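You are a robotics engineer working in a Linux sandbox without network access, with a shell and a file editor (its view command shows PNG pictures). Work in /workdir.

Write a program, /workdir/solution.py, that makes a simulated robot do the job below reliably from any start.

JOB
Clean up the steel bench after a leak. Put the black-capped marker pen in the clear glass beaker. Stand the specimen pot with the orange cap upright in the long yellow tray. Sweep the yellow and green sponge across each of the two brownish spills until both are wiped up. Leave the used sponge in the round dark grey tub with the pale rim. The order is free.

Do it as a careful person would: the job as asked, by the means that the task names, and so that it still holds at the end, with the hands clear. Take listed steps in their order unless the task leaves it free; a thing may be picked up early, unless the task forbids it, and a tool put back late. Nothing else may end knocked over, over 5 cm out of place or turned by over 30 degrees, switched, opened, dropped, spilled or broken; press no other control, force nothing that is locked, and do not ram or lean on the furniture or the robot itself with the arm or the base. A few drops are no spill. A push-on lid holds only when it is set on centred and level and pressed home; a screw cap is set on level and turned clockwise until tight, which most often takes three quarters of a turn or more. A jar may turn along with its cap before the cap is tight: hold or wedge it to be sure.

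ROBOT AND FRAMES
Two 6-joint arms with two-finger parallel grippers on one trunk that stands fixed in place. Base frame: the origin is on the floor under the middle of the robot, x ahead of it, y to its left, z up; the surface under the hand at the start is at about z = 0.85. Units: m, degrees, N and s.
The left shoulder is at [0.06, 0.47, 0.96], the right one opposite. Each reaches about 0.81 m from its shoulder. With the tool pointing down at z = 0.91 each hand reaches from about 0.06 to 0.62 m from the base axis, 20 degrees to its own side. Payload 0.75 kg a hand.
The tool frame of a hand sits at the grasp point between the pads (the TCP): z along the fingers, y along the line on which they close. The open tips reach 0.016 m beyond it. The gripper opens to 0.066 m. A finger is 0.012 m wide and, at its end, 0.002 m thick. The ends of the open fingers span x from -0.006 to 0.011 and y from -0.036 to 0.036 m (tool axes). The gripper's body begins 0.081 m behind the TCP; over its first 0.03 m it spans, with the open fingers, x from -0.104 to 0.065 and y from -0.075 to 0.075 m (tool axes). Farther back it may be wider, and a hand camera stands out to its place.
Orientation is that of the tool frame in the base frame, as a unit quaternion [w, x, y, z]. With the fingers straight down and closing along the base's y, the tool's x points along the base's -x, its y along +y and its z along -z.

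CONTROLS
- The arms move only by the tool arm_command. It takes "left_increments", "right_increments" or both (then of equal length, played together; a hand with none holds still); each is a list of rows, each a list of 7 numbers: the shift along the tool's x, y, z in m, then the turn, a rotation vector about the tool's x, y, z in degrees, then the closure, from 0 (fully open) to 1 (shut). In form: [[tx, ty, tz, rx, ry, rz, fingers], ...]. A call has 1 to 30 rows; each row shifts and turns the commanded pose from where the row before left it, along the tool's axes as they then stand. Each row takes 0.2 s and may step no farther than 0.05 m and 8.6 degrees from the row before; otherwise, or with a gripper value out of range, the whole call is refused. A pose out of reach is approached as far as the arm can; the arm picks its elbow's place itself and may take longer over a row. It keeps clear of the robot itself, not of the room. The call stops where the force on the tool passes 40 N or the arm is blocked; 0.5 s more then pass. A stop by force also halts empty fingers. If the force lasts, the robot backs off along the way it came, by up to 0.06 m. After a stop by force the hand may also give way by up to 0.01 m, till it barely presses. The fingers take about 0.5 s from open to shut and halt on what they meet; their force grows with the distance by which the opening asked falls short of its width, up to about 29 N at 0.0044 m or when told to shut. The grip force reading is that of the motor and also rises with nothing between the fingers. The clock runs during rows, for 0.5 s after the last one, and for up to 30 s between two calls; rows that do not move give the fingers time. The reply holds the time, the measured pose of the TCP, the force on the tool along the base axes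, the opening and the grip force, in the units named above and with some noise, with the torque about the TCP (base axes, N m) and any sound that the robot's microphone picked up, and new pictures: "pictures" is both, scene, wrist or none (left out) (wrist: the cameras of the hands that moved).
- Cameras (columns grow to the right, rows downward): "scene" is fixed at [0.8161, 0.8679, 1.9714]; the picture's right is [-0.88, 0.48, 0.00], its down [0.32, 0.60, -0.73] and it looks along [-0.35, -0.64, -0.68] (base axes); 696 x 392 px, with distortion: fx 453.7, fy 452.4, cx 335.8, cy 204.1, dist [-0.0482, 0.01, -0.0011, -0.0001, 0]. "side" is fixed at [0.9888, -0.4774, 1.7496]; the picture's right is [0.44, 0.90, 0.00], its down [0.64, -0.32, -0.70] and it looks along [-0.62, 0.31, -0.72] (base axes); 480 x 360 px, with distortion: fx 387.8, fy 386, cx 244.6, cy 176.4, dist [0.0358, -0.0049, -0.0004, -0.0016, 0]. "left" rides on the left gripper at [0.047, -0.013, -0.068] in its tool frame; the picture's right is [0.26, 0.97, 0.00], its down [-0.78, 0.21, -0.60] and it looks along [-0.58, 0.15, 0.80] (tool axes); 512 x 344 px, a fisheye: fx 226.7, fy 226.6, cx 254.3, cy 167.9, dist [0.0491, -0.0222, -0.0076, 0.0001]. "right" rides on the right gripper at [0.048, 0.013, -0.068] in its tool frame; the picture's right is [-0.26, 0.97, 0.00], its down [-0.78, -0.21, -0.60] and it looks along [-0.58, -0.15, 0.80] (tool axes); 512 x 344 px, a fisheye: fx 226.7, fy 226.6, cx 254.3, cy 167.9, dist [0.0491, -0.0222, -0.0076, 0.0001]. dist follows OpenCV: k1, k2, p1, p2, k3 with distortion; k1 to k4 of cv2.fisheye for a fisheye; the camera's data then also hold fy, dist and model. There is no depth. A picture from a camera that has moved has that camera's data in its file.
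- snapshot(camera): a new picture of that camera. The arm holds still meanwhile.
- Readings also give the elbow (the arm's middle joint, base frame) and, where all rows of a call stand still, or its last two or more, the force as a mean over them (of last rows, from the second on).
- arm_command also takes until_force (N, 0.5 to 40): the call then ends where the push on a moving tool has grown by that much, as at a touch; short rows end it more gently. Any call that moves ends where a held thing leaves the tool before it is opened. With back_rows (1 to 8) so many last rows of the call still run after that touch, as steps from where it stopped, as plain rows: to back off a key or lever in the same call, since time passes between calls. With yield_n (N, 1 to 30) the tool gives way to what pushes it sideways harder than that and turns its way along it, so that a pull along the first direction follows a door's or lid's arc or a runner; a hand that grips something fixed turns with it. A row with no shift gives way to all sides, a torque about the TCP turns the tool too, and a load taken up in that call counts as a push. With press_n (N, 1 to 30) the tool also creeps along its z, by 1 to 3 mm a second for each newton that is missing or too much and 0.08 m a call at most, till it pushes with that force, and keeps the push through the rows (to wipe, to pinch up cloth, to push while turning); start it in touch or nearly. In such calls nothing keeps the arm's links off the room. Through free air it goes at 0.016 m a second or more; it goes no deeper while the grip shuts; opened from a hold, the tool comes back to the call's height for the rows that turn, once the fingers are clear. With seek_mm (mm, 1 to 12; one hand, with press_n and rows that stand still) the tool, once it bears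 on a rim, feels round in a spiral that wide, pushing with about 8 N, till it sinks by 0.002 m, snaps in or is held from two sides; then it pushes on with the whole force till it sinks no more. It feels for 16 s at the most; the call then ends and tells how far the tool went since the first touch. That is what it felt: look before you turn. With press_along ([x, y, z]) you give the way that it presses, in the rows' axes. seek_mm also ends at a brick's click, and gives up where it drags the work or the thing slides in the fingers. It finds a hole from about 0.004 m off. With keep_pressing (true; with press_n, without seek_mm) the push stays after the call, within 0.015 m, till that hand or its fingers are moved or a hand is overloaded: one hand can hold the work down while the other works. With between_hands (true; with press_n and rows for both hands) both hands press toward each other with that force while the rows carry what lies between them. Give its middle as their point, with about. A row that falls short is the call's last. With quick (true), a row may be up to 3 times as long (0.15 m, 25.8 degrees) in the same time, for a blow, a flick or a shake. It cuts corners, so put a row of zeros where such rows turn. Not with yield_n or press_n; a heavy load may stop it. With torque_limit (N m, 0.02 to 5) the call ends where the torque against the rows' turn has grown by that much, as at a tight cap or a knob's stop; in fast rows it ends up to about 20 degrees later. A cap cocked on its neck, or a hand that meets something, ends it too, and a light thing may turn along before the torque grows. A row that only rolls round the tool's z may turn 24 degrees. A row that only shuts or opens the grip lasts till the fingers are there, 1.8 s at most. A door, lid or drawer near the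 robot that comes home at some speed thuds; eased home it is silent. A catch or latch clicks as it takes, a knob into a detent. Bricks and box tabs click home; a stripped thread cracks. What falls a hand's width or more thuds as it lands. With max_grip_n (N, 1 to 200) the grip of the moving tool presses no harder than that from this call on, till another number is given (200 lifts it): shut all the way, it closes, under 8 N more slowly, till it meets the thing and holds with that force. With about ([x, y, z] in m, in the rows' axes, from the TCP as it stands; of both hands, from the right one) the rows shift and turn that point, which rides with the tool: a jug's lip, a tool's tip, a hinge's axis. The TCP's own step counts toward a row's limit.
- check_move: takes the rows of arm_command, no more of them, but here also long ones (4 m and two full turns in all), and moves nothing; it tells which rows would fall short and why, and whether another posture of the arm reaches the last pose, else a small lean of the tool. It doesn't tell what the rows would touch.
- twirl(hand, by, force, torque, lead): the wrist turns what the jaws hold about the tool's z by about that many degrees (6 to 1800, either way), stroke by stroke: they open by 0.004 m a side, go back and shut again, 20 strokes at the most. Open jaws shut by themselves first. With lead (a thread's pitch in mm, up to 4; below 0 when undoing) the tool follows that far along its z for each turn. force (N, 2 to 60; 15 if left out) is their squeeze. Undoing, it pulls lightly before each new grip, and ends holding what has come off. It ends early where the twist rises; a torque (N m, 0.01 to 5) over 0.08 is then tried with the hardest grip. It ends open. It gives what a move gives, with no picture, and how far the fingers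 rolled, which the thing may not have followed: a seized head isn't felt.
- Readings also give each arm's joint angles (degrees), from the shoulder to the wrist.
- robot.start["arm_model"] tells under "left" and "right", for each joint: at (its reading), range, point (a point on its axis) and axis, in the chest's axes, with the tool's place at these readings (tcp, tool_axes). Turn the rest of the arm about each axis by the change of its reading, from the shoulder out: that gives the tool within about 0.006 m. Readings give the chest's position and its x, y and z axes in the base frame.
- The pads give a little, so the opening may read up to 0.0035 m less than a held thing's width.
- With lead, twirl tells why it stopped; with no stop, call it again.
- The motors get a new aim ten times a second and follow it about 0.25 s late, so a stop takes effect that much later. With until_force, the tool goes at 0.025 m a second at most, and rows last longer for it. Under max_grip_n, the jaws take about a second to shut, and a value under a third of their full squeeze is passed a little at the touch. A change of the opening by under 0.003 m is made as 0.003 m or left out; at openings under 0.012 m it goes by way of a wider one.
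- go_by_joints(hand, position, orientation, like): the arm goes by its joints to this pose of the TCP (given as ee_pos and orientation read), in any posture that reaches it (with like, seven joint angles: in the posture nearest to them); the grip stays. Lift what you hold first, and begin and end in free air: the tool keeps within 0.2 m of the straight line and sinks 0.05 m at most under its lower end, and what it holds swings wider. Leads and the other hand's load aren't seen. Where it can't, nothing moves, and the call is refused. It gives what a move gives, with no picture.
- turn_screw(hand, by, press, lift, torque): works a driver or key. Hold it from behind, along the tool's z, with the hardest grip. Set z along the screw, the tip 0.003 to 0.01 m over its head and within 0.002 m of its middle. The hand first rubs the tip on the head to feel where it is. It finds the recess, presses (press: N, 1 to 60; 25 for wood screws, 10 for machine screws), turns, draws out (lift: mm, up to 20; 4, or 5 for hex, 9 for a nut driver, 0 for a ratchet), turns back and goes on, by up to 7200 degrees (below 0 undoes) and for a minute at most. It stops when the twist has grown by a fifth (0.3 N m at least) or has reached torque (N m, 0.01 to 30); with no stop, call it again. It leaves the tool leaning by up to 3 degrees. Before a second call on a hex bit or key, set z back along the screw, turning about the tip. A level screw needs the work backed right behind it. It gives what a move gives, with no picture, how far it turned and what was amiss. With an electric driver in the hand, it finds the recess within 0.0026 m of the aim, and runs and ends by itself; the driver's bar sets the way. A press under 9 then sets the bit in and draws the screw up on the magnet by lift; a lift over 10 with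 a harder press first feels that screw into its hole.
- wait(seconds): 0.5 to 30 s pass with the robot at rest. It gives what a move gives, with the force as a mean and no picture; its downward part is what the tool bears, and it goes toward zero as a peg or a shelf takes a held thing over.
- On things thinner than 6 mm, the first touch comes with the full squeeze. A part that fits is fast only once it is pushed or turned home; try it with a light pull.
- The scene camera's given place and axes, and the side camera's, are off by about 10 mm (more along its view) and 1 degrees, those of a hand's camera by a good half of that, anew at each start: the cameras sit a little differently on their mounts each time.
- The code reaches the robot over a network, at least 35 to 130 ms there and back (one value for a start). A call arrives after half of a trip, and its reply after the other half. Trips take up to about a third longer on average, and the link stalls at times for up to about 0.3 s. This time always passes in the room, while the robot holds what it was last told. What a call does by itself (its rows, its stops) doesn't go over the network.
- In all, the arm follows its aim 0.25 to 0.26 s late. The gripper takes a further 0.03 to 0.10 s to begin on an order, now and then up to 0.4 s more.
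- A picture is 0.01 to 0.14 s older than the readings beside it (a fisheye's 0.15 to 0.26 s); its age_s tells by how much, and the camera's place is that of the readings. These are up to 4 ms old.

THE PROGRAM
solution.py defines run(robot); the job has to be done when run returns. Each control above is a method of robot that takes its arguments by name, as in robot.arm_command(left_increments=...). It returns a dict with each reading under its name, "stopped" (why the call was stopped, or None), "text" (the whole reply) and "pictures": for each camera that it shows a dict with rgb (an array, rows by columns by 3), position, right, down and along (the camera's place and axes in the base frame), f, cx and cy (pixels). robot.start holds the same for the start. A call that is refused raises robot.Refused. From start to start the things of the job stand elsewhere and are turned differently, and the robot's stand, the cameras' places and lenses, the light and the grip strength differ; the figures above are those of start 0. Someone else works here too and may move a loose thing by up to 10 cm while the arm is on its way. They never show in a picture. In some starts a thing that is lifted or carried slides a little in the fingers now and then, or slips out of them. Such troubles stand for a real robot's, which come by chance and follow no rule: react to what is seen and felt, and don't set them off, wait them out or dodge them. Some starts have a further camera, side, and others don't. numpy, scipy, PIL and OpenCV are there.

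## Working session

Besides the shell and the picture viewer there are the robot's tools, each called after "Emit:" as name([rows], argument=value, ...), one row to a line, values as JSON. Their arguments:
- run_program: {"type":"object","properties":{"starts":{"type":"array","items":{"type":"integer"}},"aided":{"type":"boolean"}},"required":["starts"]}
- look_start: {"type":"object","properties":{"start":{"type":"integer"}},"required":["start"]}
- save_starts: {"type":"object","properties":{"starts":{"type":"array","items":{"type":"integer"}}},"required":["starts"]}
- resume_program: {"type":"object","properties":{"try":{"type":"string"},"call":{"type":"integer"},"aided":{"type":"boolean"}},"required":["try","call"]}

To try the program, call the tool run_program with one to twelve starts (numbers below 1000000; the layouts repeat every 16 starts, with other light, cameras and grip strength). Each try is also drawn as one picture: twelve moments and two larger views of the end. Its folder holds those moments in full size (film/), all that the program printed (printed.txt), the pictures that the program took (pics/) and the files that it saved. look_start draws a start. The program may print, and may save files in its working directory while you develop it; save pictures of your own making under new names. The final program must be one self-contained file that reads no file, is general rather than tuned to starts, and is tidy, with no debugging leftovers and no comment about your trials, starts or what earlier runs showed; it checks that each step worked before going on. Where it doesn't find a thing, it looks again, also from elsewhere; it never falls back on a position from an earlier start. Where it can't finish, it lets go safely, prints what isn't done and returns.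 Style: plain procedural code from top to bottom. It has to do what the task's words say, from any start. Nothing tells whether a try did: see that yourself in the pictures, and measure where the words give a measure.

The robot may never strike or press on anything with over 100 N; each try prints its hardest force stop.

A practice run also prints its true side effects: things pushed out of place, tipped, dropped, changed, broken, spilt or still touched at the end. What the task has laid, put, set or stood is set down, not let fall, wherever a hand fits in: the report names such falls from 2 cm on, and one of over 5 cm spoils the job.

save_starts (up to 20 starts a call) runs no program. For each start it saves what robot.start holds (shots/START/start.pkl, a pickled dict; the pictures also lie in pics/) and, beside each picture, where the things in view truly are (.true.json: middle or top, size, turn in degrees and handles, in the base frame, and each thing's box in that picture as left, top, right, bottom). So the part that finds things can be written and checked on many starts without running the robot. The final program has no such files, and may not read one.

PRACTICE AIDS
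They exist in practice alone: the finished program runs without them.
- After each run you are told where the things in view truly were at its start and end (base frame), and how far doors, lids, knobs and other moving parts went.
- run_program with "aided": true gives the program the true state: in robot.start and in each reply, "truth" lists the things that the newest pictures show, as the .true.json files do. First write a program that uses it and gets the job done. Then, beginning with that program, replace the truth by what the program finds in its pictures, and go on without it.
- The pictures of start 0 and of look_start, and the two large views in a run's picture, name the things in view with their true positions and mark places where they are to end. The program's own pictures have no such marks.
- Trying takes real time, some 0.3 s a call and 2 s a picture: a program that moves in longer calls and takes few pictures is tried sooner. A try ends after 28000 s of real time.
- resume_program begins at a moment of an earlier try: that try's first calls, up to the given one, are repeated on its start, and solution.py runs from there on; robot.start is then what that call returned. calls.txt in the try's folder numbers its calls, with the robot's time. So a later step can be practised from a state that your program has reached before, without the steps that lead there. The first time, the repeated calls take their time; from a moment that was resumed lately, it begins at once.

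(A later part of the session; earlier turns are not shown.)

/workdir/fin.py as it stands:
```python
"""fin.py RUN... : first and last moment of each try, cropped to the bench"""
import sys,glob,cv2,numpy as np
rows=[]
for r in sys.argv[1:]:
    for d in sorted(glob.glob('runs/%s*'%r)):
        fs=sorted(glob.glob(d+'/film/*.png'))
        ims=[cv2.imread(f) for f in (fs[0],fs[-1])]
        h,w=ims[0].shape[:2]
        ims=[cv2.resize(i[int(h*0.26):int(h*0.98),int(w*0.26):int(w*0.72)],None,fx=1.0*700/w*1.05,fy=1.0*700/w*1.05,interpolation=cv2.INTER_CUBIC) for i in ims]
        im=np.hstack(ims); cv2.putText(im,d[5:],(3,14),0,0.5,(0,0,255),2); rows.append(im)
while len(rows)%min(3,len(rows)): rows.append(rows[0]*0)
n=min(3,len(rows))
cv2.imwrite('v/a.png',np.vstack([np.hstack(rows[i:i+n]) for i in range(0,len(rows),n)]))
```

```bash
cd /workdir && sed -n 520,1000p solution.py
```

```text
def fingertip_outline(width):
    """Points and tangents along the edges by which the hand's camera sees the two fingertips."""
    points, tangents = [], []
    for side in (-1, 1):
        corners = np.array([[0.0145, 0.0181, -0.0218], [0.0065, 0.003, TIP], [0.0065, 0.001, TIP],
                            [-0.0033, 0.001, TIP], [-0.0269, 0.0072, -0.0518]]) + [0.001, width / 2, 0]
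        corners[:, 1] *= side
        for i, first, last, count in ((0, 0.0, 0.93, 16), (2, 0.15, 0.85, 8), (3, 0.05, 1.0, 20)):
            edge = corners[i + 1] - corners[i]
            points += [corners[i] + t * edge for t in np.linspace(first, last, count)]
            tangents += [unit(-side * edge)] * count
    return np.array(points), np.array(tangents)


def measure_mount(hand, pics):
    """Find from the open fingers how the hand's camera really sits. The last picture is of the present pose."""
    place, axes = tcp(hand)
    pic = dict(pics[-1], at=(pics[-1]['at'] - place) @ axes, axes=axes.T @ pics[-1]['axes'])
    brightest = np.max([p['rgb'].max(-1) for p in pics], 0)
    dark = np.clip((140 - brightest) / 60, 0, 1)
    points, tangents = fingertip_outline(opening(hand))
    fits = [fit_outline(pic, dark, lambda eye: (points - pic['at'], tangents), pic['at'] + [dx, 0, dz], np.eye(3),
                        [0.01, 0.01, 0.015, 0.5, 0.5, 0.5], (30, 20, 12, 6, 3, 2))
            for dx in (-0.005, 0.005) for dz in (-0.008, 0.008)]
    fit = max(fits, key=lambda f: f['support'])
    if fit['support'] > 0.6:
        rig[hand]['mount'] = (pic['at'] - fit['centre']) @ fit['axes'], fit['axes'].T
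    return fit['support']


# ---------------------------------------------------------------- finding the things

def ring(radius, zs=(0.0,), count=40):
    a = np.linspace(0, 2 * np.pi, count, endpoint=False)
    return np.vstack([np.column_stack([radius * np.cos(a), radius * np.sin(a), np.full(count, z)]) for z in zs])


def rounded_box(length, width, zs, radius):
    corners = grid([radius - length / 2, length / 2 - radius], [radius - width / 2, width / 2 - radius], [0.0])
    return np.vstack([ring(radius, zs, 16) + corner for corner in corners])


def rod(radius, xs):
    return ring(radius, xs, 20)[:, [2, 0, 1]]


# The forms in which the things can rest on the bench, and the height of each one's origin. Its x is along its length.
HEIGHT = {'sponge': 0.882, 'sponge on edge': 0.915, 'pot': 0.9145, 'lying pot': 0.871, 'pen': 0.859, 'beaker': 0.945,
          'tray': 0.886, 'tub': 0.99, 'rack': 0.9}
SPONGE_PAD = rounded_box(0.095, 0.065, (-0.007, 0.0), 0.007)
SPONGE = rounded_box(0.095, 0.065, (-0.032, 0.0), 0.007)
SPONGE_ON_EDGE = rounded_box(0.095, 0.032, (-0.065, 0.0), 0.004)
POT_CAP = ring(0.021, (-0.0065, 0.0065))
LYING_CAP, LYING_BODY = rod(0.021, (-0.0065, 0.0065)), rod(0.0195, (0.0065, 0.0645))
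BEAKER_RIM = ring(0.0345)
TRAY = grid(np.linspace(-0.117, 0.117, 9), [-0.0275, 0.0275], [-0.036, 0.0])
TUB_MOUTH = ring(0.08)
RIMS = {'tray': TRAY[TRAY[:, 2] == 0], 'beaker': BEAKER_RIM, 'tub': TUB_MOUTH}
RACK = grid([-0.074, 0.074], [-0.037, 0.037], [-0.05, 0.0])


def ramp(value, low, high):
    return np.clip((value - low) / (high - low), 0, 1)


def colour_score(pic, colour):
    """From 0 to 1: how much each pixel looks like this colour."""
    if colour not in pic:
        hue, saturation, value = cv2.split(cv2.cvtColor(pic['rgb'], cv2.COLOR_RGB2HSV))
        red, green, blue = cv2.split(pic['rgb'])
        if colour == 'green':
            score = ramp(np.minimum(green - red, 1.5 * (green - blue)) / (green + 20), 0.04, 0.26)
        elif colour == 'orange':
            yellowest = 27 + 10 * ramp(value / value.max(), 0.8, 0.92)     # strong light turns the cap yellowish
            score = ramp(saturation, 0.12, 0.48) * ramp(hue, 0, 7) * ramp(hue - yellowest, 7, 0) * ramp(value, 70, 130)
            bleached = ramp(np.abs(saturation - 0.35), 0.25, 0.1) * ramp(np.abs(hue - 40), 17, 12)
            score = np.maximum(score, bleached * ramp(value / value.max(), 0.95, 0.98))
        elif colour == 'yellow':
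            score = ramp(saturation, 0.25, 0.7) * ramp(np.abs(hue - 46), 18, 11) * ramp(value, 25, 50)
        elif colour == 'foam':
            score = np.maximum(colour_score(pic, 'green'), ramp(saturation, 0.2, 0.5) * ramp(np.abs(hue - 55), 17, 12))
        elif colour == 'blue':
            score = ramp(saturation, 0.25, 0.6) * ramp(np.abs(hue - 217), 20, 12)
        elif colour == 'tan':
            score = ramp(saturation, 0.06, 0.3) * ramp(np.abs(hue - 36), 32, 22) * ramp(value, 80, 120)
        elif colour == 'vivid':
            score = colour_score(pic, 'orange') * ramp(saturation, 0.15, 0.7) * ramp(value, 110, 190)
            score = np.maximum(score, ramp(saturation, 0.55, 0.7) * ramp(hue, 20, 17) * ramp(value, 70, 100))
        elif colour == 'reddish':
            score = ramp(colour_score(pic, 'vivid'), 0.3, 0.5) * ramp(hue, 27, 24)
        elif colour == 'shade':     # thin pale streaks are filled in
            disc = cv2.getStructuringElement(cv2.MORPH_ELLIPSE, (9, 9) if pic['hand'] else (3, 3))
            score = np.float32(ramp(value / np.percentile(value, 95), 0.74, 0.45))
            score = cv2.morphologyEx(score, cv2.MORPH_CLOSE, disc)
        elif colour == 'dark':
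            score = np.log(150 / (value + 15))
        else:
            around = cv2.morphologyEx(value, cv2.MORPH_CLOSE, np.ones((9, 9), np.uint8))
            score = ramp(1 - value / (around + 5), 0.04, 0.4) * ramp(value, 20, 50)
        pic[colour] = score.astype(np.float32)
    return pic[colour]


CELL = 0.002
MAP_XY = np.stack(np.meshgrid(np.arange(0.1, 0.8, CELL), np.arange(-0.85, 0.85, CELL)), -1)
OFFSETS = CELL * np.stack(np.meshgrid(np.arange(-24, 25), np.arange(-24, 25)), -1)


def top_view(pic, score, height):
    """The score laid onto the level plane at this height, and where that plane is in view."""
    pixels = project(pic, np.dstack([MAP_XY, np.full(MAP_XY.shape[:2], height)]))
    steep = pic['at'][2] - height > 0.3 * np.linalg.norm(MAP_XY - pic['at'][:2], axis=-1)
    in_view = steep & (sample(pic['hidden'].astype(np.float32), pixels, 1) == 0)
    return sample(score, pixels) * in_view, in_view


def in_work_area(points):
    """Within the arms' reach, and in front of the row of equipment in which the tube rack stands."""
    back = world['rack']['centre'][0] - 0.02 if 'rack' in world else 0.74
    nearest = np.min([np.linalg.norm(points[..., :2] - SHOULDER[h][:2], axis=-1) for h in HANDS], 0)
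    return (points[..., 0] < back) & (nearest < 0.78)


def patches(mask, smallest, largest):
    """Connected patches of a top view with an area (m2) in this range: their points, middle and long direction."""
    count, labels, stats, _ = cv2.connectedComponentsWithStats(mask.astype(np.uint8))
    found = []
    for i in sorted(range(1, count), key=lambda i: -stats[i, 4]):
        if smallest < stats[i, 4] * CELL ** 2 < largest:
            points = MAP_XY[labels == i]
            middle, size, angle = cv2.minAreaRect(points.astype(np.float32))
            found.append({'points': points, 'middle': np.array(middle), 'yaw': angle + 90 * (size[1] > size[0])})
    return found[:8]


def peaks(match, count):
    """The cells of a top view's highest peaks within the work area."""
    match, found = match * in_work_area(MAP_XY), []
    while len(found) < count and match.max() > 0.02:
        found.append(np.unravel_index(match.argmax(), match.shape))
        match[np.linalg.norm(MAP_XY - MAP_XY[found[-1]], axis=-1) < 0.025] = 0
    return found


def mean_over(view, window):
    """A top view averaged over a window of cells."""
    return cv2.filter2D(view, -1, np.float32(window) / window.sum())


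def mean_over_ring(view, inner, outer):
    steps = CELL * np.arange(-int(outer / CELL), int(outer / CELL) + 1)
    radius = np.hypot(steps, steps[:, None])
    return mean_over(view, (radius >= inner) & (radius < outer))


def fit_resting(pic, form, score, outline, middle, yaw, **options):
    """Fit a thing that rests on the bench. Height and tilt give a little, since the camera's pose is not exact."""
    centre = np.array([middle[0], middle[1], HEIGHT[form]])
    give = 0.004 + 0.03 * np.linalg.norm((centre - pic['at'])[:2]) if pic['hand'] else 0.002
    tilt = 1.5 if pic['hand'] else 0.3
    fit = fit_outline(pic, score, outline, centre, turn(2, yaw), [0.04, 0.04, give, tilt, tilt, 25], **options)
    fit.update(form=form, yaw=bearing(fit['axes'][:, 0]))
    if abs(fit['centre'][2] - centre[2]) > 0.016 + 3 * give or fit['axes'][2, 2] < np.cos(np.radians(11)):
        fit['support'] = 0.0
    return fit


def mean_inside(pic, image, fit, points):
    """Mean of an image over points of a fitted thing, as far as they are in view."""
    pixels = project(pic, fit['centre'] + points @ fit['axes'].T)[None]
    in_view = sample(pic['hidden'].astype(np.float32), pixels, 1) == 0
    return sample(image, pixels)[in_view].mean() if in_view.any() else np.nan


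def last_place(name):
    return [(world[name]['centre'], world[name]['yaw'])] if name in world else []


def fits_nearby(pic, name, fits, fit_at):
    """Close up, a thing may show too far from its last place for one fit. If none is good, begin others round it."""
    if any(f['support'] > 0.7 and f['in_view'] > 0.25 for f in fits):
        return []
    shifts = np.vstack([ring(0.013, count=6), ring(0.026, count=12)])
    tried = [fit_at(centre + shift, yaw) for centre, yaw in last_place(name) if doubt(pic, centre) < 0.035
             for shift in shifts]
    return [f for f in tried if f and f['support'] > 0.8]


def coloured_candidates(pic, name, form, colour, body, areas, fill=0.5):
    """Fits of a one-coloured body, begun at each patch of its colour and at the place where it last was."""
    score = colour_score(pic, colour)
    view = top_view(pic, score, HEIGHT[form] + body[:, 2].mean())[0]
    mask = cv2.morphologyEx(np.uint8(view > 0.55), cv2.MORPH_CLOSE, np.ones((3, 3), np.uint8))
    seeds = [(p['middle'], p['yaw']) for p in patches(mask, *areas)] + last_place(name)
    if form == 'pot':
        discs = mean_over_ring(view, 0, 0.019) - 0.7 * mean_over_ring(view, 0.027, 0.035)
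        seeds += [(MAP_XY[cell], 0) for cell in peaks(discs, 3)]
    spans = (25, 14, 8, 4, 2) if pic['hand'] else (6, 4, 2)
    fits = [fit_resting(pic, form, score, outline_of(body), middle, yaw, reaches=spans) for middle, yaw in seeds]
    inner = body.mean(0) + 0.6 * (body - body.mean(0))
    return [f for f in fits if not mean_inside(pic, score, f, inner) < fill]


def lying_pot_candidates(pic):
    """A fallen pot shows as an orange band with its brown body beside it."""
    vivid, cap = colour_score(pic, 'vivid'), cv2.dilate(colour_score(pic, 'reddish'), np.ones((3, 3), np.uint8))
    brown = np.float32(ramp(pic['rgb'][..., 2], 105, 70)) * (1 - colour_score(pic, 'yellow')) * (1 - vivid)
    band, neck = rod(0.02, [0.0])[1:10], grid([0.014, 0.02], [-0.006, 0.0, 0.006], [0.017])
    body = grid([0.02, 0.035, 0.055], [-0.012, 0.0, 0.012], [0.01])
    seeds = last_place('pot')
    for cell in peaks(mean_over_ring(top_view(pic, cap, HEIGHT['lying pot'] + 0.01)[0], 0, 0.018), 2):
        middle = np.r_[MAP_XY[cell], HEIGHT['lying pot']]
        shares = [mean_inside(pic, brown, {'centre': middle, 'axes': turn(2, yaw)}, body) for yaw in range(0, 360, 20)]
        seeds += [(middle, yaw) for yaw in 20 * np.argsort(-np.nan_to_num(shares))[:6]]
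    outline, spans = outline_of(LYING_CAP, LYING_BODY), (16, 10, 6, 3, 2) if pic['hand'] else (5, 3, 2)
    fits = [fit_resting(pic, 'lying pot', vivid, outline, *seed, reaches=spans, contrast=0.2) for seed in seeds]
    return [f for f in fits if mean_inside(pic, cap, f, band) > 0.3 and mean_inside(pic, brown, f, body) > 0.12
            and not mean_inside(pic, vivid, f, neck) > 0.6]


def pot_candidates(pic):
    """The pot is known by its orange cap. If it has been handled and then missed, it may have fallen over."""
    fits = coloured_candidates(pic, 'pot', 'pot', 'orange', POT_CAP, (0.0006, 0.006))
    if 'pot' in rig['handled'] and world.get('pot', {}).get('form') != 'pot':
        fits += lying_pot_candidates(pic)
    return fits


def sponge_candidates(pic):
    """The sponge is known by its green pad, or by its whole outline where the pad isn't on top."""
    fits = coloured_candidates(pic, 'sponge', 'sponge', 'green', SPONGE_PAD, (0.0015, 0.012), 0.3)
    if not any(f['support'] > 0.8 and f['in_view'] > 0.5 for f in fits):
        for form, body in (('sponge', SPONGE), ('sponge on edge', SPONGE_ON_EDGE)):
            fits += coloured_candidates(pic, 'sponge', form, 'foam', body, (0.002, 0.016))
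    return fits


def pen_outline(eye, barrel=False):
    """Points and tangents round the pen's black plug, and round its black cap or else along its white barrel."""
    facing = unit(eye * [0, 1, 1])
    length, side = np.array([1.0, 0, 0]), np.cross([1.0, 0, 0], facing)
    flanks = [(-0.0605, 0.02, 0.008, 12, -1) if barrel else (0.02, 0.0675, 0.009, 14, 1),
              (-0.0605, -0.0675, 0.008, 2, 1)]
    rings = [(0.02, 0.009, 1, 1), (-0.0605, 0.009, 1, -1), (-0.0675, 0.008, -1 if eye[0] < -0.0675 else 1, 1),
             (0.0675, 0.008, -1 if eye[0] > 0.0675 else 1, -1)]
    points, tangents = [], []
    for (start, end, radius, count, sense), s in product(flanks, (-1, 1)):
        points += [x * length + s * radius * side for x in np.linspace(start, end, count + 2)[1:-1]]
        tangents += [sense * s * length] * count
    for (x, radius, flip, sense), a in product(rings[:3] if barrel else rings, np.linspace(-1.1, 1.1, 7)):
        points.append(x * length + radius * (flip * np.cos(a) * facing + np.sin(a) * side))
        tangents.append(sense * (np.cos(a) * side - flip * np.sin(a) * facing))
    return np.array(points), -np.array(tangents)


def looks_like_pen(pic, fit):
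    """The barrel is light, and the cap is dark or, where that is out of view, the plug."""
    light = pic['rgb'].min(-1)
    cap, barrel, plug = (mean_inside(pic, light, fit, grid(np.linspace(a, b, 8), [-0.005, 0.0, 0.005], [0.004]))
                         for a, b in ((0.03, 0.06), (-0.05, 0.005), (-0.067, -0.063)))
    return barrel > 110 and (plug if np.isnan(cap) else cap) < 0.65 * barrel


def pen_match(view, yaw):
    """At each place: how far a bar is darker than both its flanks and than a light bar in line with it."""
    bar = mean_over(view, (np.abs(OFFSETS @ turn(2, yaw)[:2, :2]) < [0.017, 0.006]).all(-1))

    def at(x, y):
        return np.roll(bar, tuple(np.int32(np.round(turn(2, yaw)[:2, :2] @ [-x, -y] / CELL))), (1, 0))

    cap, barrel = at(0.042, 0), np.maximum(at(-0.003, 0), at(-0.04, 0))
    match = np.minimum(cap - np.maximum(at(0.042, -0.02), at(0.042, 0.02)), 0.5 * (cap - barrel))
    return match + np.minimum(np.minimum(at(-0.02, -0.02), at(-0.02, 0.02)) - barrel, 0.4)


def pen_candidates(pic):
    """The pen is a black cap in line with a white barrel. Where it lay before, barrel and plug will do."""
    dark, spans = colour_score(pic, 'dark'), (14, 9, 6, 3, 2) if pic['hand'] else (4, 3, 2)

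    def fit_at(middle, yaw, barrel=False):
        fit = fit_resting(pic, 'pen', dark, lambda eye: pen_outline(eye, barrel), middle, yaw,
                          reaches=spans, contrast=0.18)
        return fit if looks_like_pen(pic, fit) else None

    view = top_view(pic, dark, HEIGHT['pen'])[0]
    match = np.array([pen_match(view, yaw) for yaw in range(0, 360, 10)])
    seeds = [(MAP_XY[cell], 10 * match[:, cell[0], cell[1]].argmax()) for cell in peaks(match.max(0), 20)]
    seeds = [(middle, yaw) for middle, yaw in seeds
             if looks_like_pen(pic, {'centre': np.r_[middle, HEIGHT['pen']], 'axes': turn(2, yaw)})]
    fits = [f for f in (fit_at(*seed) for seed in seeds[:4] + last_place('pen')) if f]
    if not any(f['support'] > 0.7 and f['in_view'] > 0.35 for f in fits):
        fits += [f for f in (fit_at(*seed, barrel=True) for seed in last_place('pen')) if f]
    return fits + fits_nearby(pic, 'pen', fits, fit_at)


def beaker_candidates(pic):
    """Of the glass only the rim shows well: a thin dark ring with the plain bench behind it."""
    line = colour_score(pic, 'line')

    def fit_at(middle, yaw):
        fit = fit_resting(pic, 'beaker', line, outline_of(BEAKER_RIM), middle, yaw, reaches=(7, 4, 2), line=True)
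        beside = mean_inside(pic, line, fit, np.vstack([ring(0.028), ring(0.041)]))
        return fit if beside < 0.35 * mean_inside(pic, line, fit, BEAKER_RIM) else None

    view = top_view(pic, line, HEIGHT['beaker'])[0]
    inner, rim, outer = (mean_over_ring(view, *radii) for radii in ((0.023, 0.029), (0.0325, 0.0365), (0.04, 0.046)))
    seeds = [(MAP_XY[cell], 0) for cell in peaks(2 * rim - inner - outer, 4)] + last_place('beaker')
    fits = [f for f in (fit_at(*seed) for seed in seeds) if f]
    return fits + fits_nearby(pic, 'beaker', fits, fit_at)


def unlike_tub(pic, fit):
    """Whether the picture shows that the mouth is not dark there, or that the ring round it is not pale."""
    shade = colour_score(pic, 'shade')
    return mean_inside(pic, shade, fit, ring(0.069)) < 0.7 or mean_inside(pic, shade, fit, ring(0.094)) > 0.3


def tub_candidates(pic):
    """The tub is a wide dark mouth inside a pale ring."""
    shade = colour_score(pic, 'shade')
    view = top_view(pic, 2 * shade - 1, HEIGHT['tub'])[0]
    match = np.minimum(mean_over_ring(view, 0.06, 0.076), -mean_over_ring(view, 0.084, 0.1))
    seeds = [(MAP_XY[cell], 0) for cell in peaks(match, 3)] + last_place('tub')
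    fits = [fit_resting(pic, 'tub', shade, outline_of(TUB_MOUTH), *seed, reaches=spans) for seed in seeds
            for spans in ([(40, 20, 10, 5, 3), (20, 10, 5, 3)] if pic['hand'] else [(10, 6, 4, 2)])]
    return [f for f in fits if not unlike_tub(pic, f)]


def tray_candidates(pic):
    return coloured_candidates(pic, 'tray', 'tray', 'yellow', TRAY, (0.006, 0.05), 0.2)


def rack_candidates(pic):
    return coloured_candidates(pic, 'rack', 'rack', 'blue', RACK, (0.005, 0.035))


def candidates(pic, name):
    return {'pot': pot_candidates, 'sponge': sponge_candidates, 'pen': pen_candidates, 'beaker': beaker_candidates,
            'tub': tub_candidates, 'tray': tray_candidates, 'rack': rack_candidates}[name](pic)


# ---------------------------------------------------------------- keeping track of the things

THINGS = ('rack', 'tub', 'tray', 'beaker', 'pot', 'sponge', 'pen')
SURE = {'rack': 0.6, 'tub': 0.75, 'tray': 0.7, 'beaker': 0.78, 'pot': 0.9, 'lying pot': 0.78, 'sponge': 0.85,
        'sponge on edge': 0.85, 'pen': 0.8}
SYMMETRY = {'rack': 180, 'tray': 180, 'sponge': 180, 'sponge on edge': 180, 'pen': 360, 'lying pot': 360}


def apart(a, b):
    return np.linalg.norm((a['centre'] - b['centre'])[:2])


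def turned(a, b):
    """Degrees by which a thing is turned from one sighting to another."""
    return wrap(b['yaw'] - a['yaw'], SYMMETRY[b['form']]) if b['form'] in SYMMETRY else 0.0


def alike(a, b):
    return a['form'] == b['form'] and apart(a, b) < 0.042 and abs(turned(a, b)) < 20


def resting(form, place, yaw, doubt=0.01):
    return {'form': form, 'centre': np.r_[place[:2], HEIGHT[form]], 'yaw': yaw * (form in SYMMETRY), 'doubt': doubt}


def doubt(pic, point):
    """About how far off a picture places this point."""
    return 0.003 + (0.06 * np.sum((point - pic['at']) ** 2) / (pic['at'][2] - BENCH) if pic['hand'] else 0.022)


def sighting(pic, name):
    """The best fit that convinces on its own, or a fair one that lies where the thing was. Else None."""
    old, good = world.get(name), []
    for fit in candidates(pic, name):
        if name == 'tray' and old and fit['in_view'] < 0.6:     # with its ends hidden it can't be placed lengthways
            fit['centre'] = fit['centre'] - along(fit['yaw']) * ((fit['centre'] - old['centre']) @ along(fit['yaw']))
        fit['expected'] = old is not None and alike(old, fit)
        margin = fit['support'] - SURE[fit['form']]
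        if fit['expected']:
            enough = {'tray': 0.18, 'tub': 0.12, 'beaker': 0.25, 'pen': 0.25}.get(name, 0.3)
            convincing = margin > -0.2 * min(2 * fit['in_view'], 1) and fit['in_view'] > enough
        else:
            enough = {'tub': 0.22 if old else 0.45}.get(name, 0.8)
            convincing = margin > 0 and fit['in_view'] > enough and not (old and apart(old, fit) > 0.14)
        if convincing and (name == 'rack' or in_work_area(fit['centre'])):
            good.append(fit)
    if not good:
        return None
    fit = max(good, key=lambda f: f['support'] * np.sqrt(f['in_view']))
    fit['yaw'] = old['yaw'] + turned(old, fit) if fit['expected'] else fit['yaw'] * (fit['form'] in SYMMETRY)
    fit['doubt'] = doubt(pic, fit['centre']) / fit['in_view']
    return fit


def agree(name, pics):
    """Place a thing where most of the pictures put it. A vessel that none shows is kept in mind as an obstacle."""
    old = world.pop(name, None)
    fits = [fit for fit in (sighting(pic, name) for pic in pics) if fit]
    groups = [[g for g in fits if alike(f, g)] for f in fits]
    if groups:
        group = max(groups, key=lambda group: sum(f['support'] ** 4 / f['doubt'] for f in group))
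        weights = [f['doubt'] ** -2 for f in group]
        centre = np.average([f['centre'] for f in group], 0, weights)
        yaw = group[0]['yaw'] + np.average([turned(group[0], f) for f in group], 0, weights)
        world[name] = resting(group[0]['form'], centre, yaw, sum(weights) ** -0.5)
    elif old and name in RIMS:
        world[name] = dict(old, lost=True)


def is_missing(name):
    return name not in world or world[name].get('lost', False)


def refresh(pic, name):
    """Take a thing to be where this picture shows it. Returns the sighting."""
    fit = sighting(pic, name)
    if fit:
        world[name] = dict(world[name], lost=False, **fit)
    return fit


def update(pic, target):
    """Refresh the target, and any other thing that the picture shows better than before or in a new place."""
    for name in [n for n in THINGS if n != target and n in world and not world[n].get('away')]:
        old = world[name]
        old['doubt'] *= 1.1
        fit = sighting(pic, name) if np.linalg.norm(old['centre'] - pic['at']) < 0.42 else None
        if not fit or (name == 'rack' and not (fit['expected'] and fit['support'] > 0.75 and fit['doubt'] < 0.03)):
            continue     # the rack stays put, so only a good view from close by can place it better
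        if fit['doubt'] < old['doubt'] if fit['expected'] else apart(fit, old) > 2.5 * fit['doubt']:
            world[name] = dict(old, **resting(fit['form'], fit['centre'], fit['yaw'], fit['doubt']))
    return refresh(pic, target)


def obstacles(ignore=()):
    """What stands on the bench, as blocks."""
    sizes = {'tub': (0.99, 0.108, (0, 0)), 'tray': (0.892, 0, (0.122, 0.028)), 'beaker': (0.945, 0.038, (0, 0)),
             'pot': (0.925, 0.021, (0, 0)), 'lying pot': (0.892, 0.021, (0.05, 0)), 'pen': (0.868, 0.009, (0.06, 0)),
             'sponge': (0.882, 0, (0.048, 0.033)), 'sponge on edge': (0.915, 0, (0.048, 0.016))}
    if is_missing('pen'):     # then it may be sticking out of the beaker
        sizes['beaker'] = (0.985, 0.065, (0, 0))
    for name in filter(is_missing, RIMS):     # it may be anywhere round its last place
        top, radius, half = sizes[name]
        sizes[name] = top, radius + 0.08, half
    things = [world[name] for name in sizes if name in world and name not in ignore]
    blocks = [block(thing['centre'], *sizes[thing['form']], thing['yaw']) for thing in things if not thing.get('away')]
    if 'rack' in world:
        x, y = world['rack']['centre'][:2]
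        blocks += [block([x, y], 0.957, 0, (0.028, 0.065)),                  # its tubes
                   block([x + 0.46, y + 0.42], 0.9, 0, (0.5, 0.5)),          # the rack and what stands to its left
                   block([x, y - 0.4], 0.868, 0.047, (0, 0.195)),            # dishes
                   block([x + 0.44, y - 0.48], 0.885, 0, (0.5, 0.09)),       # turntable
                   block([x + 0.56, y], 1.0, 0, (0.5, 1.5)),                 # instruments behind
                   block([x + 0.48, y - 1.08], 1.2, 0, (0.5, 0.5))]          # wire loops and incubator
    return blocks


# ---------------------------------------------------------------- finding the spills

def stains(pic, level, smallest):
    """Brownish patches on the bare bench."""
    score = colour_score(pic, 'tan').copy()
    for name, radius, top in (('pot', 0.035, 0.925), ('sponge', 0.068, 0.915), ('tub', 0.12, 0.995)):
        if name in world and not world[name].get('away'):
            score[covered(pic, np.r_[world[name]['centre'][:2], 0] + ring(radius, (BENCH - 0.02, top), 12))] = 0
    view, in_view = top_view(pic, score, BENCH)
    mask = (view > level) & in_work_area(MAP_XY + [0.04, 0])
    if 'tray' in world:
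        mask &= footprint_gap(MAP_XY, block(world['tray']['centre'], 0, 0, (0.122, 0.028), world['tray']['yaw'])) > 0.05
    found = patches(cv2.morphologyEx(np.uint8(mask), cv2.MORPH_CLOSE, np.ones((5, 5), np.uint8)), smallest, 0.01)
    unseen = MAP_XY[cv2.morphologyEx(np.uint8(in_view), cv2.MORPH_GRADIENT, np.ones((3, 3), np.uint8)) > 0]
    for patch in found:
        patch['whole'] = np.linalg.norm(unseen[:, None] - patch['points'][::7], axis=-1).min(initial=1) > 0.006
        patch['doubt'] = doubt(pic, np.r_[patch['middle'], BENCH])
    return found


def find_spills(pics):
    """The two brownish patches on which the pictures agree best: the points of each, and those left to wipe."""
    found = [patch for pic in pics for patch in stains(pic, 0.45, 0.0008)]
```

```bash
cd /workdir && python3 fin.py 050 && for s in 111 112 113 114 115 116; do echo "== $s"; cat runs/050_start$s/printed.txt; done
```

```text
== 111
== 112
== 113
Trouble: the beaker is not where it was
== 114
== 115
== 116
Trouble: the pen slipped out of the fingers
Trouble: the tub is not where it was
```

View /workdir/v/a.png

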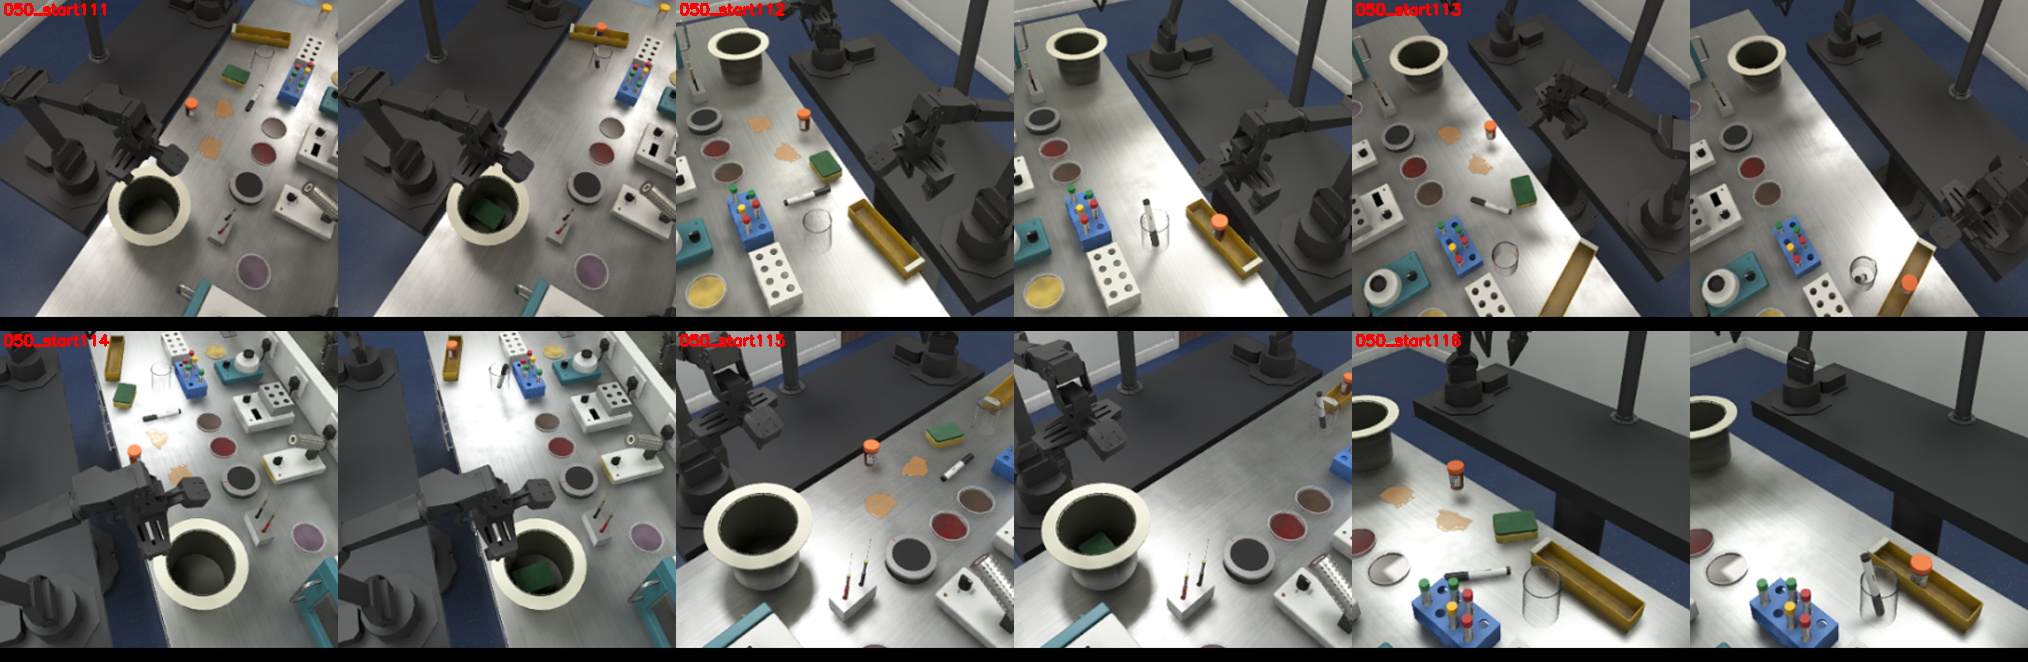

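```bash
cd /workdir && sed -n 1000,1460p solution.py
```

```text
    found = [patch for pic in pics for patch in stains(pic, 0.45, 0.0008)]
    spills = []
    while found and len(spills) < 2:
        groups = [[q for q in found if np.linalg.norm(q['middle'] - p['middle']) < 0.05] for p in found]
        group = max(groups, key=lambda group: sum(len(p['points']) for p in group))
        weights = [(len(p['points']) / p['doubt']) ** 2 * (1 if p['whole'] else 0.1) for p in group]
        middle = np.average([p['middle'] for p in group], 0, weights)
        best = group[np.argmax(weights)]
        points = best['points'] + middle - best['middle']
        spills.append({'points': points, 'left': points, 'passes': 0})
        found = [p for p in found if np.linalg.norm(p['middle'] - middle) > 0.07]
    return spills


# ---------------------------------------------------------------- going and looking

PARK = {hand: (SHOULDER[hand] + [0.26, 0, 0.18], tool_axes(0, 0)) for hand in HANDS}
SURVEY = {'right': ((0.3, -0.35, 10, 0), (0.3, -0.14, 20, 0), (0.38, -0.2, 15, 10)),    # x, y, heading, lean
          'left': ((0.3, 0.13, -20, 0), (0.39, 0.19, -15, 10), (0.37, 0.32, -10, 0),
                   (0.44, 0.44, 0, 0), (0.29, 0.45, 0, 0))}


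def load_points(held):
    return None if held is None else held['centre'] + GRIP[held['form']]['shape'] @ held['axes'].T


def holder(name):
    return next((hand for hand in HANDS if rig[hand]['held'] and rig[hand]['held']['name'] == name), None)


def way_to(hand, pose):
    return route(hand, tcp(hand), pose, obstacles(), opening(hand), load_points(rig[hand]['held']))


def go(hand, pose):
    """Go round the obstacles to a pose, with the other arm out of the way."""
    other = HANDS[hand == 'left']
    if pose is not PARK[hand] and np.linalg.norm(tcp(other)[0] - PARK[other][0]) > 0.03:
        go(other, PARK[other])
    poses, room = way_to(hand, pose)
    if room < 0:
        raise Trouble('no clear way for the %s hand' % hand)
    move(hand, poses)


def go_to_best(hand, options):
    """Go to the cheapest of the options (cost, pose, details) to which there is a way. Returns its details.

    Poses from which the work has gone wrong before cost more.
    """
    def total(option):
        place, axes = option[1]
        failures = sum(np.linalg.norm(place - p) < 0.03 and np.linalg.norm(axes - a) < 0.7 for p, a in rig['shunned'])
        return option[0] + 3 * failures

    for _, pose, details in sorted([option for option in options if option[0] < np.inf], key=total)[:12]:
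        if way_to(hand, pose)[1] > 0.003:
            rig['chosen'] = pose
            go(hand, pose)
            return details
    raise Trouble('no room for the %s hand to work in' % hand)


def look_at(hand, points, distance, earlier=()):
    """Take a picture from where the points are best in view, and from another side than the earlier pictures."""
    middle, options = points.mean(0), []
    blocks, load = obstacles(), load_points(rig[hand]['held'])
    offsets = [[0, aside, distance] for aside in (0.0, -0.1, 0.1)]
    if load is None:
        offsets = [offsets[0], [-0.5 * distance, 0, 0.85 * distance]]
    for heading in bearing(middle - SHOULDER[hand]) + np.arange(-120, 121, 30):
        for lean in (-12, 0, 15, 30):
            for offset in offsets:
                axes = tool_axes(heading, lean)
                pose = middle - axes @ offset, axes
                side = unit(pose[0] + axes @ rig[hand]['view']['at'] - middle)
                cost = strain(hand, [pose], blocks, opening(hand), load) + abs(lean) / 15 + 3 * (1 - side[2])
                cost += 20 * (1 - share_in_view(hand, pose, points)) + np.linalg.norm(axes - tcp(hand)[1]) / 2
                cost += 12 * max([0.0] + [0.8 - np.linalg.norm(side - unit(pic['at'] - middle)) for pic in earlier])
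                options.append((cost, pose, None))
    go_to_best(hand, options)
    return look(hand)


def peer_at(hand, points):
    """Take a picture from a pose near the present one at which the load hides least of the points."""
    (place, axes), options = tcp(hand), []
    heading, lean = heading_and_lean(axes)
    blocks, load = obstacles(), load_points(rig[hand]['held'])
    for shift in grid(np.arange(-0.08, 0.09, 0.04), np.arange(-0.08, 0.09, 0.04), [0.0, 0.05]):
        for change in (-30, -15, 0, 15, 30):
            pose = place + turn(2, heading) @ shift, tool_axes(heading, lean + change)
            cost = 20 * (1 - share_in_view(hand, pose, points)) + 20 * np.linalg.norm(shift) + abs(change) / 20
            options.append((cost, pose))
    options = sorted(options, key=lambda option: option[0])[:120]
    go_to_best(hand, [(cost + strain(hand, [pose], blocks, opening(hand), load), pose, None) for cost, pose in options])
    return look(hand)


def sweep(hand):
    """Pictures of the hand's half of the bench; the first ones also serve to measure how its camera sits."""
    pics, plain = [], [read_picture(rig['robot'].start['pictures'][hand])]
    aside = (0, 1, -1)[rig['surveys'] % 3]
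    for x, y, heading, lean in SURVEY[hand]:
        go(hand, (np.array([x, y + 0.03 * aside, 1.13]), tool_axes(heading + 25 * aside, lean)))
        plain.append(snapshot(hand))
        if not rig[hand]['measured'] and len(plain) > 2:
            rig[hand]['measured'] = measure_mount(hand, plain) > 0.8
        pics.append((plain[-1], rig['reply']))
    now = rig['reply']
    for pic, rig['reply'] in pics:
        attach_to_hand(pic, hand)
    rig['reply'] = now
    return [pic for pic, _ in pics]


def fixed_pictures():
    return [look(camera) for camera in rig['robot'].start['pictures'] if camera not in HANDS]


def survey(names):
    """Look over the whole bench, each time from other places, and place these things anew. Returns the pictures."""
    pics = sweep('right') + sweep('left') + fixed_pictures()
    rig['surveys'] += 1
    for name in names:
        agree(name, pics)
    return pics


def nearest_hand(point):
    return min(HANDS, key=lambda hand: np.linalg.norm(point[:2] - SHOULDER[hand][:2]))


def find_again(name):
    """Look for a thing round the place where it last was, then all over the bench."""
    if name in world:
        point = np.r_[world[name]['centre'][:2], HEIGHT['tub'] - 0.05 if name == 'tub' else BENCH]
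        hand = nearest_hand(point)
        pics = [look_at(hand, point + ring(0.09, count=12), 0.24)]
        pics.append(look_at(hand, point + ring(0.09, count=12), 0.24, pics))
        agree(name, pics + fixed_pictures())
    if is_missing(name) and rig['surveys'] < 8:
        survey([name])
    if is_missing(name):
        empty_hands()     # a load hides much from the hand's camera, so the next search is made without it
        raise Trouble('the %s is nowhere to be seen' % name)


def locate(name):
    """A thing as it was last seen; one that has been missed is looked for first."""
    if is_missing(name):
        find_again(name)
    return world[name]


def confirmed(name, test):
    """Whether one of up to four pictures of a thing, taken from different sides, passes the test."""
    hand, pics = nearest_hand(locate(name)['centre']), []
    for count in range(4):
        points = world[name]['centre'] + ring(0.04, count=8)
        pics.append(look_at(hand, points, 0.13, pics[1:]) if count else look(hand))
        if update(pics[-1], name) and test(pics[-1]):
            return True
    return False


def is_inside(name, vessel, test):
    """Whether a thing that was last seen at a vessel, or is nowhere on the bench, shows in that vessel."""
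    if holder(name) or vessel not in world:
        return False
    if name in world and not (world[name].get('lost') and apart(world[name], world[vessel]) < 0.15):
        return False
    inside = confirmed(vessel, test)
    if inside or name in world:
        world[name] = dict(world.get(name) or resting(name, world[vessel]['centre'], 0), lost=True, away=inside)
    return inside


def rim_of(name):
    return world[name]['centre'] + RIMS[name] @ turn(2, world[name]['yaw']).T


def rim_is_hidden(hand, name):
    return share_in_view(hand, tcp(hand), rim_of(name)) < 0.45


def may_be_hidden(hand, pic, name):
    """Whether a vessel that a picture fails to show can still be in its place, behind the load and the fingers."""
    return rim_is_hidden(hand, name) and not (name == 'tub' and unlike_tub(pic, dict(world[name], axes=np.eye(3))))


def missed(name):
    """Note that a thing has to be looked for, and give the trouble to raise."""
    world[name]['lost'] = True
    return Trouble('the %s is not where it was' % name)


def home_in(hand, name, path_for):
    """From the first pose of a path to its second, which follow the thing as the hand's camera sees it.

    Where a load or the fingers hide most of a vessel's rim, the hand first looks at it from aside.
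    """
    held = rig[hand]['held']
    if held:
        seen = not rim_is_hidden(hand, name) and update(look(hand), name)
        if not seen and not update(peer_at(hand, rim_of(name)), name):
            raise missed(name)
        go(hand, path_for(world[name])[0])
    for step in range(6):
        before = world[name]
        pic = look(hand)
        if held:
            measure_load(hand, pic)
        if not update(pic, name) and not (held and may_be_hidden(hand, pic, name)):
            raise missed(name)
        if not alike(before, world[name]) or (step and apart(before, world[name]) > 0.025):
            raise Trouble('the %s has been moved' % name)
        path = path_for(world[name])
        off = path[1][0] - tcp(hand)[0]
        if step and np.linalg.norm(off[:2]) < 0.002 + 0.002 * step and abs(off[2]) < 0.01:
            return path
        reach(hand, path[1])
    raise Trouble('the hand does not come to rest over the %s' % name)


# ---------------------------------------------------------------- taking hold

# For each form: the opening on the way in and when shut, the squeeze, the opening read in a hold, its outer points.
POT_SHAPE = np.vstack([ring(0.021, (0.0065, -0.0065), 12), ring(0.017, (-0.035, -0.0645), 12)])
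GRIP = {'pot': {'open': OPEN, 'shut': 0.0, 'force': 18, 'reads': (0.028, 0.047), 'shape': POT_SHAPE},
        'pen': {'open': 0.046, 'shut': 0.0, 'force': 22, 'reads': (0.011, 0.03),
                'shape': ring(0.009, np.linspace(-0.0675, 0.0675, 7), 6)[:, [2, 0, 1]]},
        'sponge': {'open': OPEN, 'shut': 0.038, 'force': 200, 'reads': (0.03, 0.05),
                   'shape': grid(np.linspace(-0.0475, 0.0475, 5), [-0.0325, 0, 0.0325], [-0.032, 0])},
        'sponge on edge': {'open': OPEN, 'shut': 0.014, 'force': 200, 'reads': (0.008, 0.028),
                           'shape': grid(np.linspace(-0.0475, 0.0475, 5), [-0.016, 0.016], [-0.065, -0.032, 0])}}
GRIP['lying pot'] = dict(GRIP['pot'], force=25)


def grasps(form, tight):
    """Ways to take a thing: the heading from its own, the lean, how far ahead of its middle, and a cost.

    In a tight place the pen may be taken by either end, and askew; the shutting fingers then turn it.
    """
    if form == 'pot':
        return [{'turn': t, 'lean': lean, 'cost': abs(lean - 15) / 15}
                for t in range(0, 360, 15) for lean in (5, 15, 25, 35, 45)]
    if form == 'lying pot':
        return [{'turn': 180 * (lean < 0), 'lean': lean, 'cost': 0.0} for lean in (-35, -25, -15, 35, 45)]
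    if form == 'pen':
        shifts = {-0.05: 0, -0.02: 0, 0.02: 0, **({0.05: 2, -0.058: 3} if tight else {})}
        return [{'turn': t, 'lean': lean, 'shift': shift, 'skew': skew,
                 'cost': abs(lean - 25) / 15 + t / 180 + abs(skew) / 6 + shifts[shift]}
                for t in (0, 180) for lean in (-15, 0, 10, 20, 30, 37) for shift in shifts
                for skew in ((0, -17, 17, -33, 33) if tight else (0,))]
    return [{'turn': t, 'lean': lean, 'side': side, 'cost': abs(lean - 20) / 15}
            for t in (0, 180) for lean in (0, 10, 20, 28, 36) for side in (-1, 1)]


def grasp_path(thing, grasp):
    """Two poses to look from, and the poses from there to the hold.

    The flat sponge is as wide as the open fingers. So the hand rolls aside, puts one finger down beside it, nudges it
    with that finger and meanwhile rolls level, which brings the other finger down clear of its edge.
    """
    heading = thing['yaw'] + grasp['turn']
    axes = tool_axes(heading + grasp.get('skew', 0), grasp['lean'])
    point = thing['centre'] + grasp.get('shift', 0) * along(heading)
    if thing['form'] != 'sponge':
        depth, back = {'pot': (0.002, 0.042), 'lying pot': (0.003, 0.042), 'pen': (0.009, 0.03),
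                       'sponge on edge': (-0.022, 0.055)}[thing['form']]
        hold = point - axes @ [0.002, 0, depth], axes
        return [shifted(hold, back=back + 0.06), shifted(hold, back=back), hold]
    side, path = grasp['side'], []
    point = point + 0.008 * np.tan(np.radians(grasp['lean'])) * along(heading)
    for gap, depth, roll in ((0.008, -0.008, 18), (0.008, 0.008, 18), (-0.0015, 0.008, 16), (-0.001, 0.008, 9),
                             (-0.001, 0.008, 0), (-0.001, 0.019, 0)):
        rolled = Rotation.from_rotvec(np.radians(-side * roll) * along(heading)).as_matrix() @ axes
        tip = point + side * (0.0325 + gap) * along(heading + 90) - depth * UP
        path.append((tip - rolled @ [0.003, side * 0.034, TIP], rolled))
    return [shifted(path[-1], back=0.11)] + path


def hold_of(name, thing, pose):
    """A thing's pose in the axes of a tool that has shut on it. A fallen pot is held as a tilted upright one."""
    heading = heading_and_lean(pose[1])[0]
    yaw = heading + 180 * round(wrap(thing['yaw'] - heading) / 180) * (SYMMETRY.get(thing['form']) == 360)
    form, tilt = ('pot', -90) if thing['form'] == 'lying pot' else (thing['form'], 0)
    return {'name': name, 'form': form, 'centre': (thing['centre'] - pose[0]) @ pose[1] * [1, 0, 1],
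            'axes': pose[1].T @ turn(2, yaw) @ turn(1, tilt)}


def pose_with(held, centre, heading, lean):
    """The tool's pose that puts the middle of its load there."""
    axes = tool_axes(heading, lean)
    return centre - axes @ held['centre'], axes


def lean_for(up):
    """The lean at which this direction in the tool's axes points up."""
    return np.degrees(np.arctan2(-up[0], -up[2]))


def is_held_pen(pic, fit):
    """Whether a fit in the tool's axes passes between the pads and goes from light to dark where the cap begins."""
    top = 0.006 * unit((pic['at'] - fit['centre']) @ fit['axes'] * [0, 1, 1])
    barrel, cap = (mean_inside(pic, pic['rgb'].min(-1), fit, top + grid(xs, [-0.003, 0, 0.003], [0]))
                   for xs in ((0.0, 0.004, 0.008), (0.032, 0.038, 0.044)))
    return np.linalg.norm(np.cross(fit['centre'] - PADS, fit['axes'][:, 0])) < 0.007 and barrel > 1.3 * cap


def measure_load(hand, pic):
    """The pen and the pot can turn and slide in the fingers: fit them anew, unless too much of them is hidden."""
    held = rig[hand]['held']
    if held['name'] == 'sponge':
        return
    colour, outline, spans = {'pen': ('dark', pen_outline, (16, 9, 5, 3, 2)),
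                              'pot': ('orange', outline_of(POT_CAP), (25, 14, 8, 4, 2))}[held['name']]
    local = dict(rig[hand]['view'], hidden=pic['fingers'])
    fits = []
    for pitch, slide in product((0, -7, 7, -14, 14, -22, 22, -32, 32), (0, -0.005, 0.005, -0.012, 0.012)):
        centre = PADS + turn(1, pitch) @ (held['centre'] + slide * held['axes'][:, 0] - PADS)
        fit = fit_outline(local, colour_score(pic, colour), outline, centre, turn(1, pitch) @ held['axes'],
                          [0.006, 0.002, 0.004, 2, 6, 2], spans, 0.18)
        change = 3 * np.linalg.norm(fit['centre'] - held['centre']) + np.linalg.norm(fit['axes'] - held['axes']) / 8
        fit['merit'] = fit['support'] * np.sqrt(fit['in_view']) - change
        convincing = fit['support'] > 0.85 if held['name'] == 'pot' else fit['merit'] > 0.5 and is_held_pen(local, fit)
        if convincing and fit['in_view'] > 0.55:
            fits.append(fit)
    if fits:
        best = max(fits, key=lambda fit: fit['merit'])
        held.update(centre=best['centre'], axes=best['axes'])


def straddle(hand, grasp):
    """Get the fingers down on both sides of the flat sponge. If the second one dents its top, nudge it again."""
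    for stages in ((2, 3, 4, 5), (3, 3, 4, 5), (3, 3, 4, 5)):
        for stage in stages:
            move_through(hand, [grasp_path(world['sponge'], grasp)[stage]])
            fit = refresh(look(hand), 'sponge')
        if fit and fit['support'] > 0.9:
            break
    move_through(hand, [grasp_path(world['sponge'], grasp)[6]])


def pick(hand, name, options):
    """Take a thing with the best of these grasps (cost, grasp) and lift it."""
    form = world[name]['form']
    rig['handled'].add(name)
    set_fingers(hand, GRIP[form]['open'])
    grasp = go_to_best(hand, [(cost, grasp_path(world[name], g)[0], g) for cost, g in options])
    path = home_in(hand, name, lambda thing: grasp_path(thing, grasp))
    if clearance(hand, path[2:], obstacles([name]), opening(hand)) < 0:
        raise Trouble('no room for the fingers at the %s' % name)
    if form == 'pen':
        move_through(hand, [shifted(path[2], up=0.008)])
        lower(hand, shifted(path[2], up=-0.014))
        move(hand, [shifted(tcp(hand), up=0.001)])
    elif form == 'sponge':
        straddle(hand, grasp)
    else:
        reach(hand, path[2])
    set_fingers(hand, GRIP[form]['shut'], GRIP[form]['force'])
    rig[hand]['held'] = hold_of(name, world[name], tcp(hand))
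    world[name]['away'] = True
    if not grips(hand):
        raise Trouble('the fingers missed the %s' % name)
    move_through(hand, [shifted(tcp(hand), up=0.045)])
    measure_load(hand, look(hand))


def let_go(hand):
    """Stop pressing, open the fingers, and note the thing where they held it."""
    follow(hand, [tcp(hand)])
    held, (place, axes) = rig[hand]['held'], tcp(hand)
    rig[hand]['held'] = None
    set_fingers(hand, OPEN)
    world[held['name']] = resting(held['form'], place + axes @ held['centre'], bearing((axes @ held['axes'])[:, 0]))


def sponge_clings(hand):
    """Whether foam shows right at a fingertip or fills much of the picture, and isn't the sponge lying below."""
    pic, (place, axes) = look(hand), tcp(hand)
    foam = np.float32(colour_score(pic, 'foam') > 0.55)
    beside = place + grid([0.003], [-0.03, 0.03], [0.012, 0.016, 0.02]) @ axes.T
    touching = sample(cv2.blur(foam, (7, 7)), project(pic, beside)[None]).max() > 0.5
    return (foam.mean() > 0.1 or touching) and not refresh(pic, 'sponge')


def shed_sponge(hand):
    """Let the sponge go. Foam catches on a finger that is drawn off slowly, so the hand is snatched away."""
    held, low = rig[hand]['held'], tcp(hand)
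    let_go(hand)
    for twist in (12, -12, 20, -20, None):
        away = 0.1 * unit(UP @ tcp(hand)[1] - UP)
        command(hand, [[*away.tolist(), 0.0, 0.0, 0.0, 0.0], [0.0] * 7], quick=True)
        if not sponge_clings(hand):
            return
        if twist:
            follow(hand, straight(tcp(hand), low) + straight(low, (low[0], turn(2, twist) @ low[1])), True)
    set_fingers(hand, GRIP[held['form']]['shut'])
    rig[hand]['held'] = held
    world['sponge']['away'] = True
    raise Trouble('the sponge clings to the fingers')


def set_down(hand, pose):
    """Lower the load until it rests at about this pose."""
    move_through(hand, [shifted(pose, up=0.016)])
    if not lower(hand, shifted(pose, up=-0.025)):
        raise Trouble('nothing bears the %s' % rig[hand]['held']['name'])


def put_on_bench(hand, spots):
    """Lay or stand the load at the best of these spots (cost, spot), and draw the hand away."""
    held = rig[hand]['held']
    pose = go_to_best(hand, [(extra + cost, shifted(pose, up=0.045), pose)
                             for extra, spot in spots for cost, pose in bench_poses(hand, held, spot)])
    set_down(hand, pose)
    if held['name'] == 'sponge':
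        shed_sponge(hand)
    else:
        let_go(hand)
        move_through(hand, [shifted(tcp(hand), back=0.04), shifted(tcp(hand), back=0.08, up=0.02)])


def bench_poses(hand, held, spot):
    """Poses, with their cost, that rest a load at a spot."""
    lean = lean_for(held['axes'][:, 2])
    if held['form'] == 'pot':
        headings = bearing(spot['centre'] - SHOULDER[hand]) + np.arange(-150, 151, 30)
    else:
        ahead = bearing((tool_axes(0, lean) @ held['axes'])[:, 0])
        headings = spot['yaw'] - ahead + np.arange(0, 360, SYMMETRY[held['form']])
    poses = [pose_with(held, spot['centre'], heading, lean) for heading in headings]
    blocks, load = obstacles([held['name']]), load_points(held)
    return [(strain(hand, [pose, shifted(pose, back=0.08, up=0.02)], blocks, OPEN, load), pose) for pose in poses]


def possible_grasps(hand, name, thing, tight=False):
    """The grasps for which there is room, as their cost, the grasp and the hold that it gives."""
    blocks, width, possible = obstacles([name]), GRIP[thing['form']]['open'], []
    for grasp in grasps(thing['form'], tight):
        path = grasp_path(thing, grasp)
        cost = grasp['cost'] + strain(hand, path[:3] + path[-1:], blocks, width)
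        held = hold_of(name, thing, path[-1])
        load = load_points(held)
        if cost < np.inf and not (grasp.get('skew') and clearance(hand, path[-1:], blocks, width, load) < 0):
            possible.append((cost, grasp, held))
    return possible


def rated(hand, possible, use):
    """These grasps, cheapest first, with the cost of what is then done with that hold."""
    options = [(cost + use(hand, held), grasp) for cost, grasp, held in possible]
    return sorted([option for option in options if option[0] < np.inf], key=lambda option: option[0])


def remembered(use):
    """The same cost function, worked out once for each kind of hold."""
    known = {}
```

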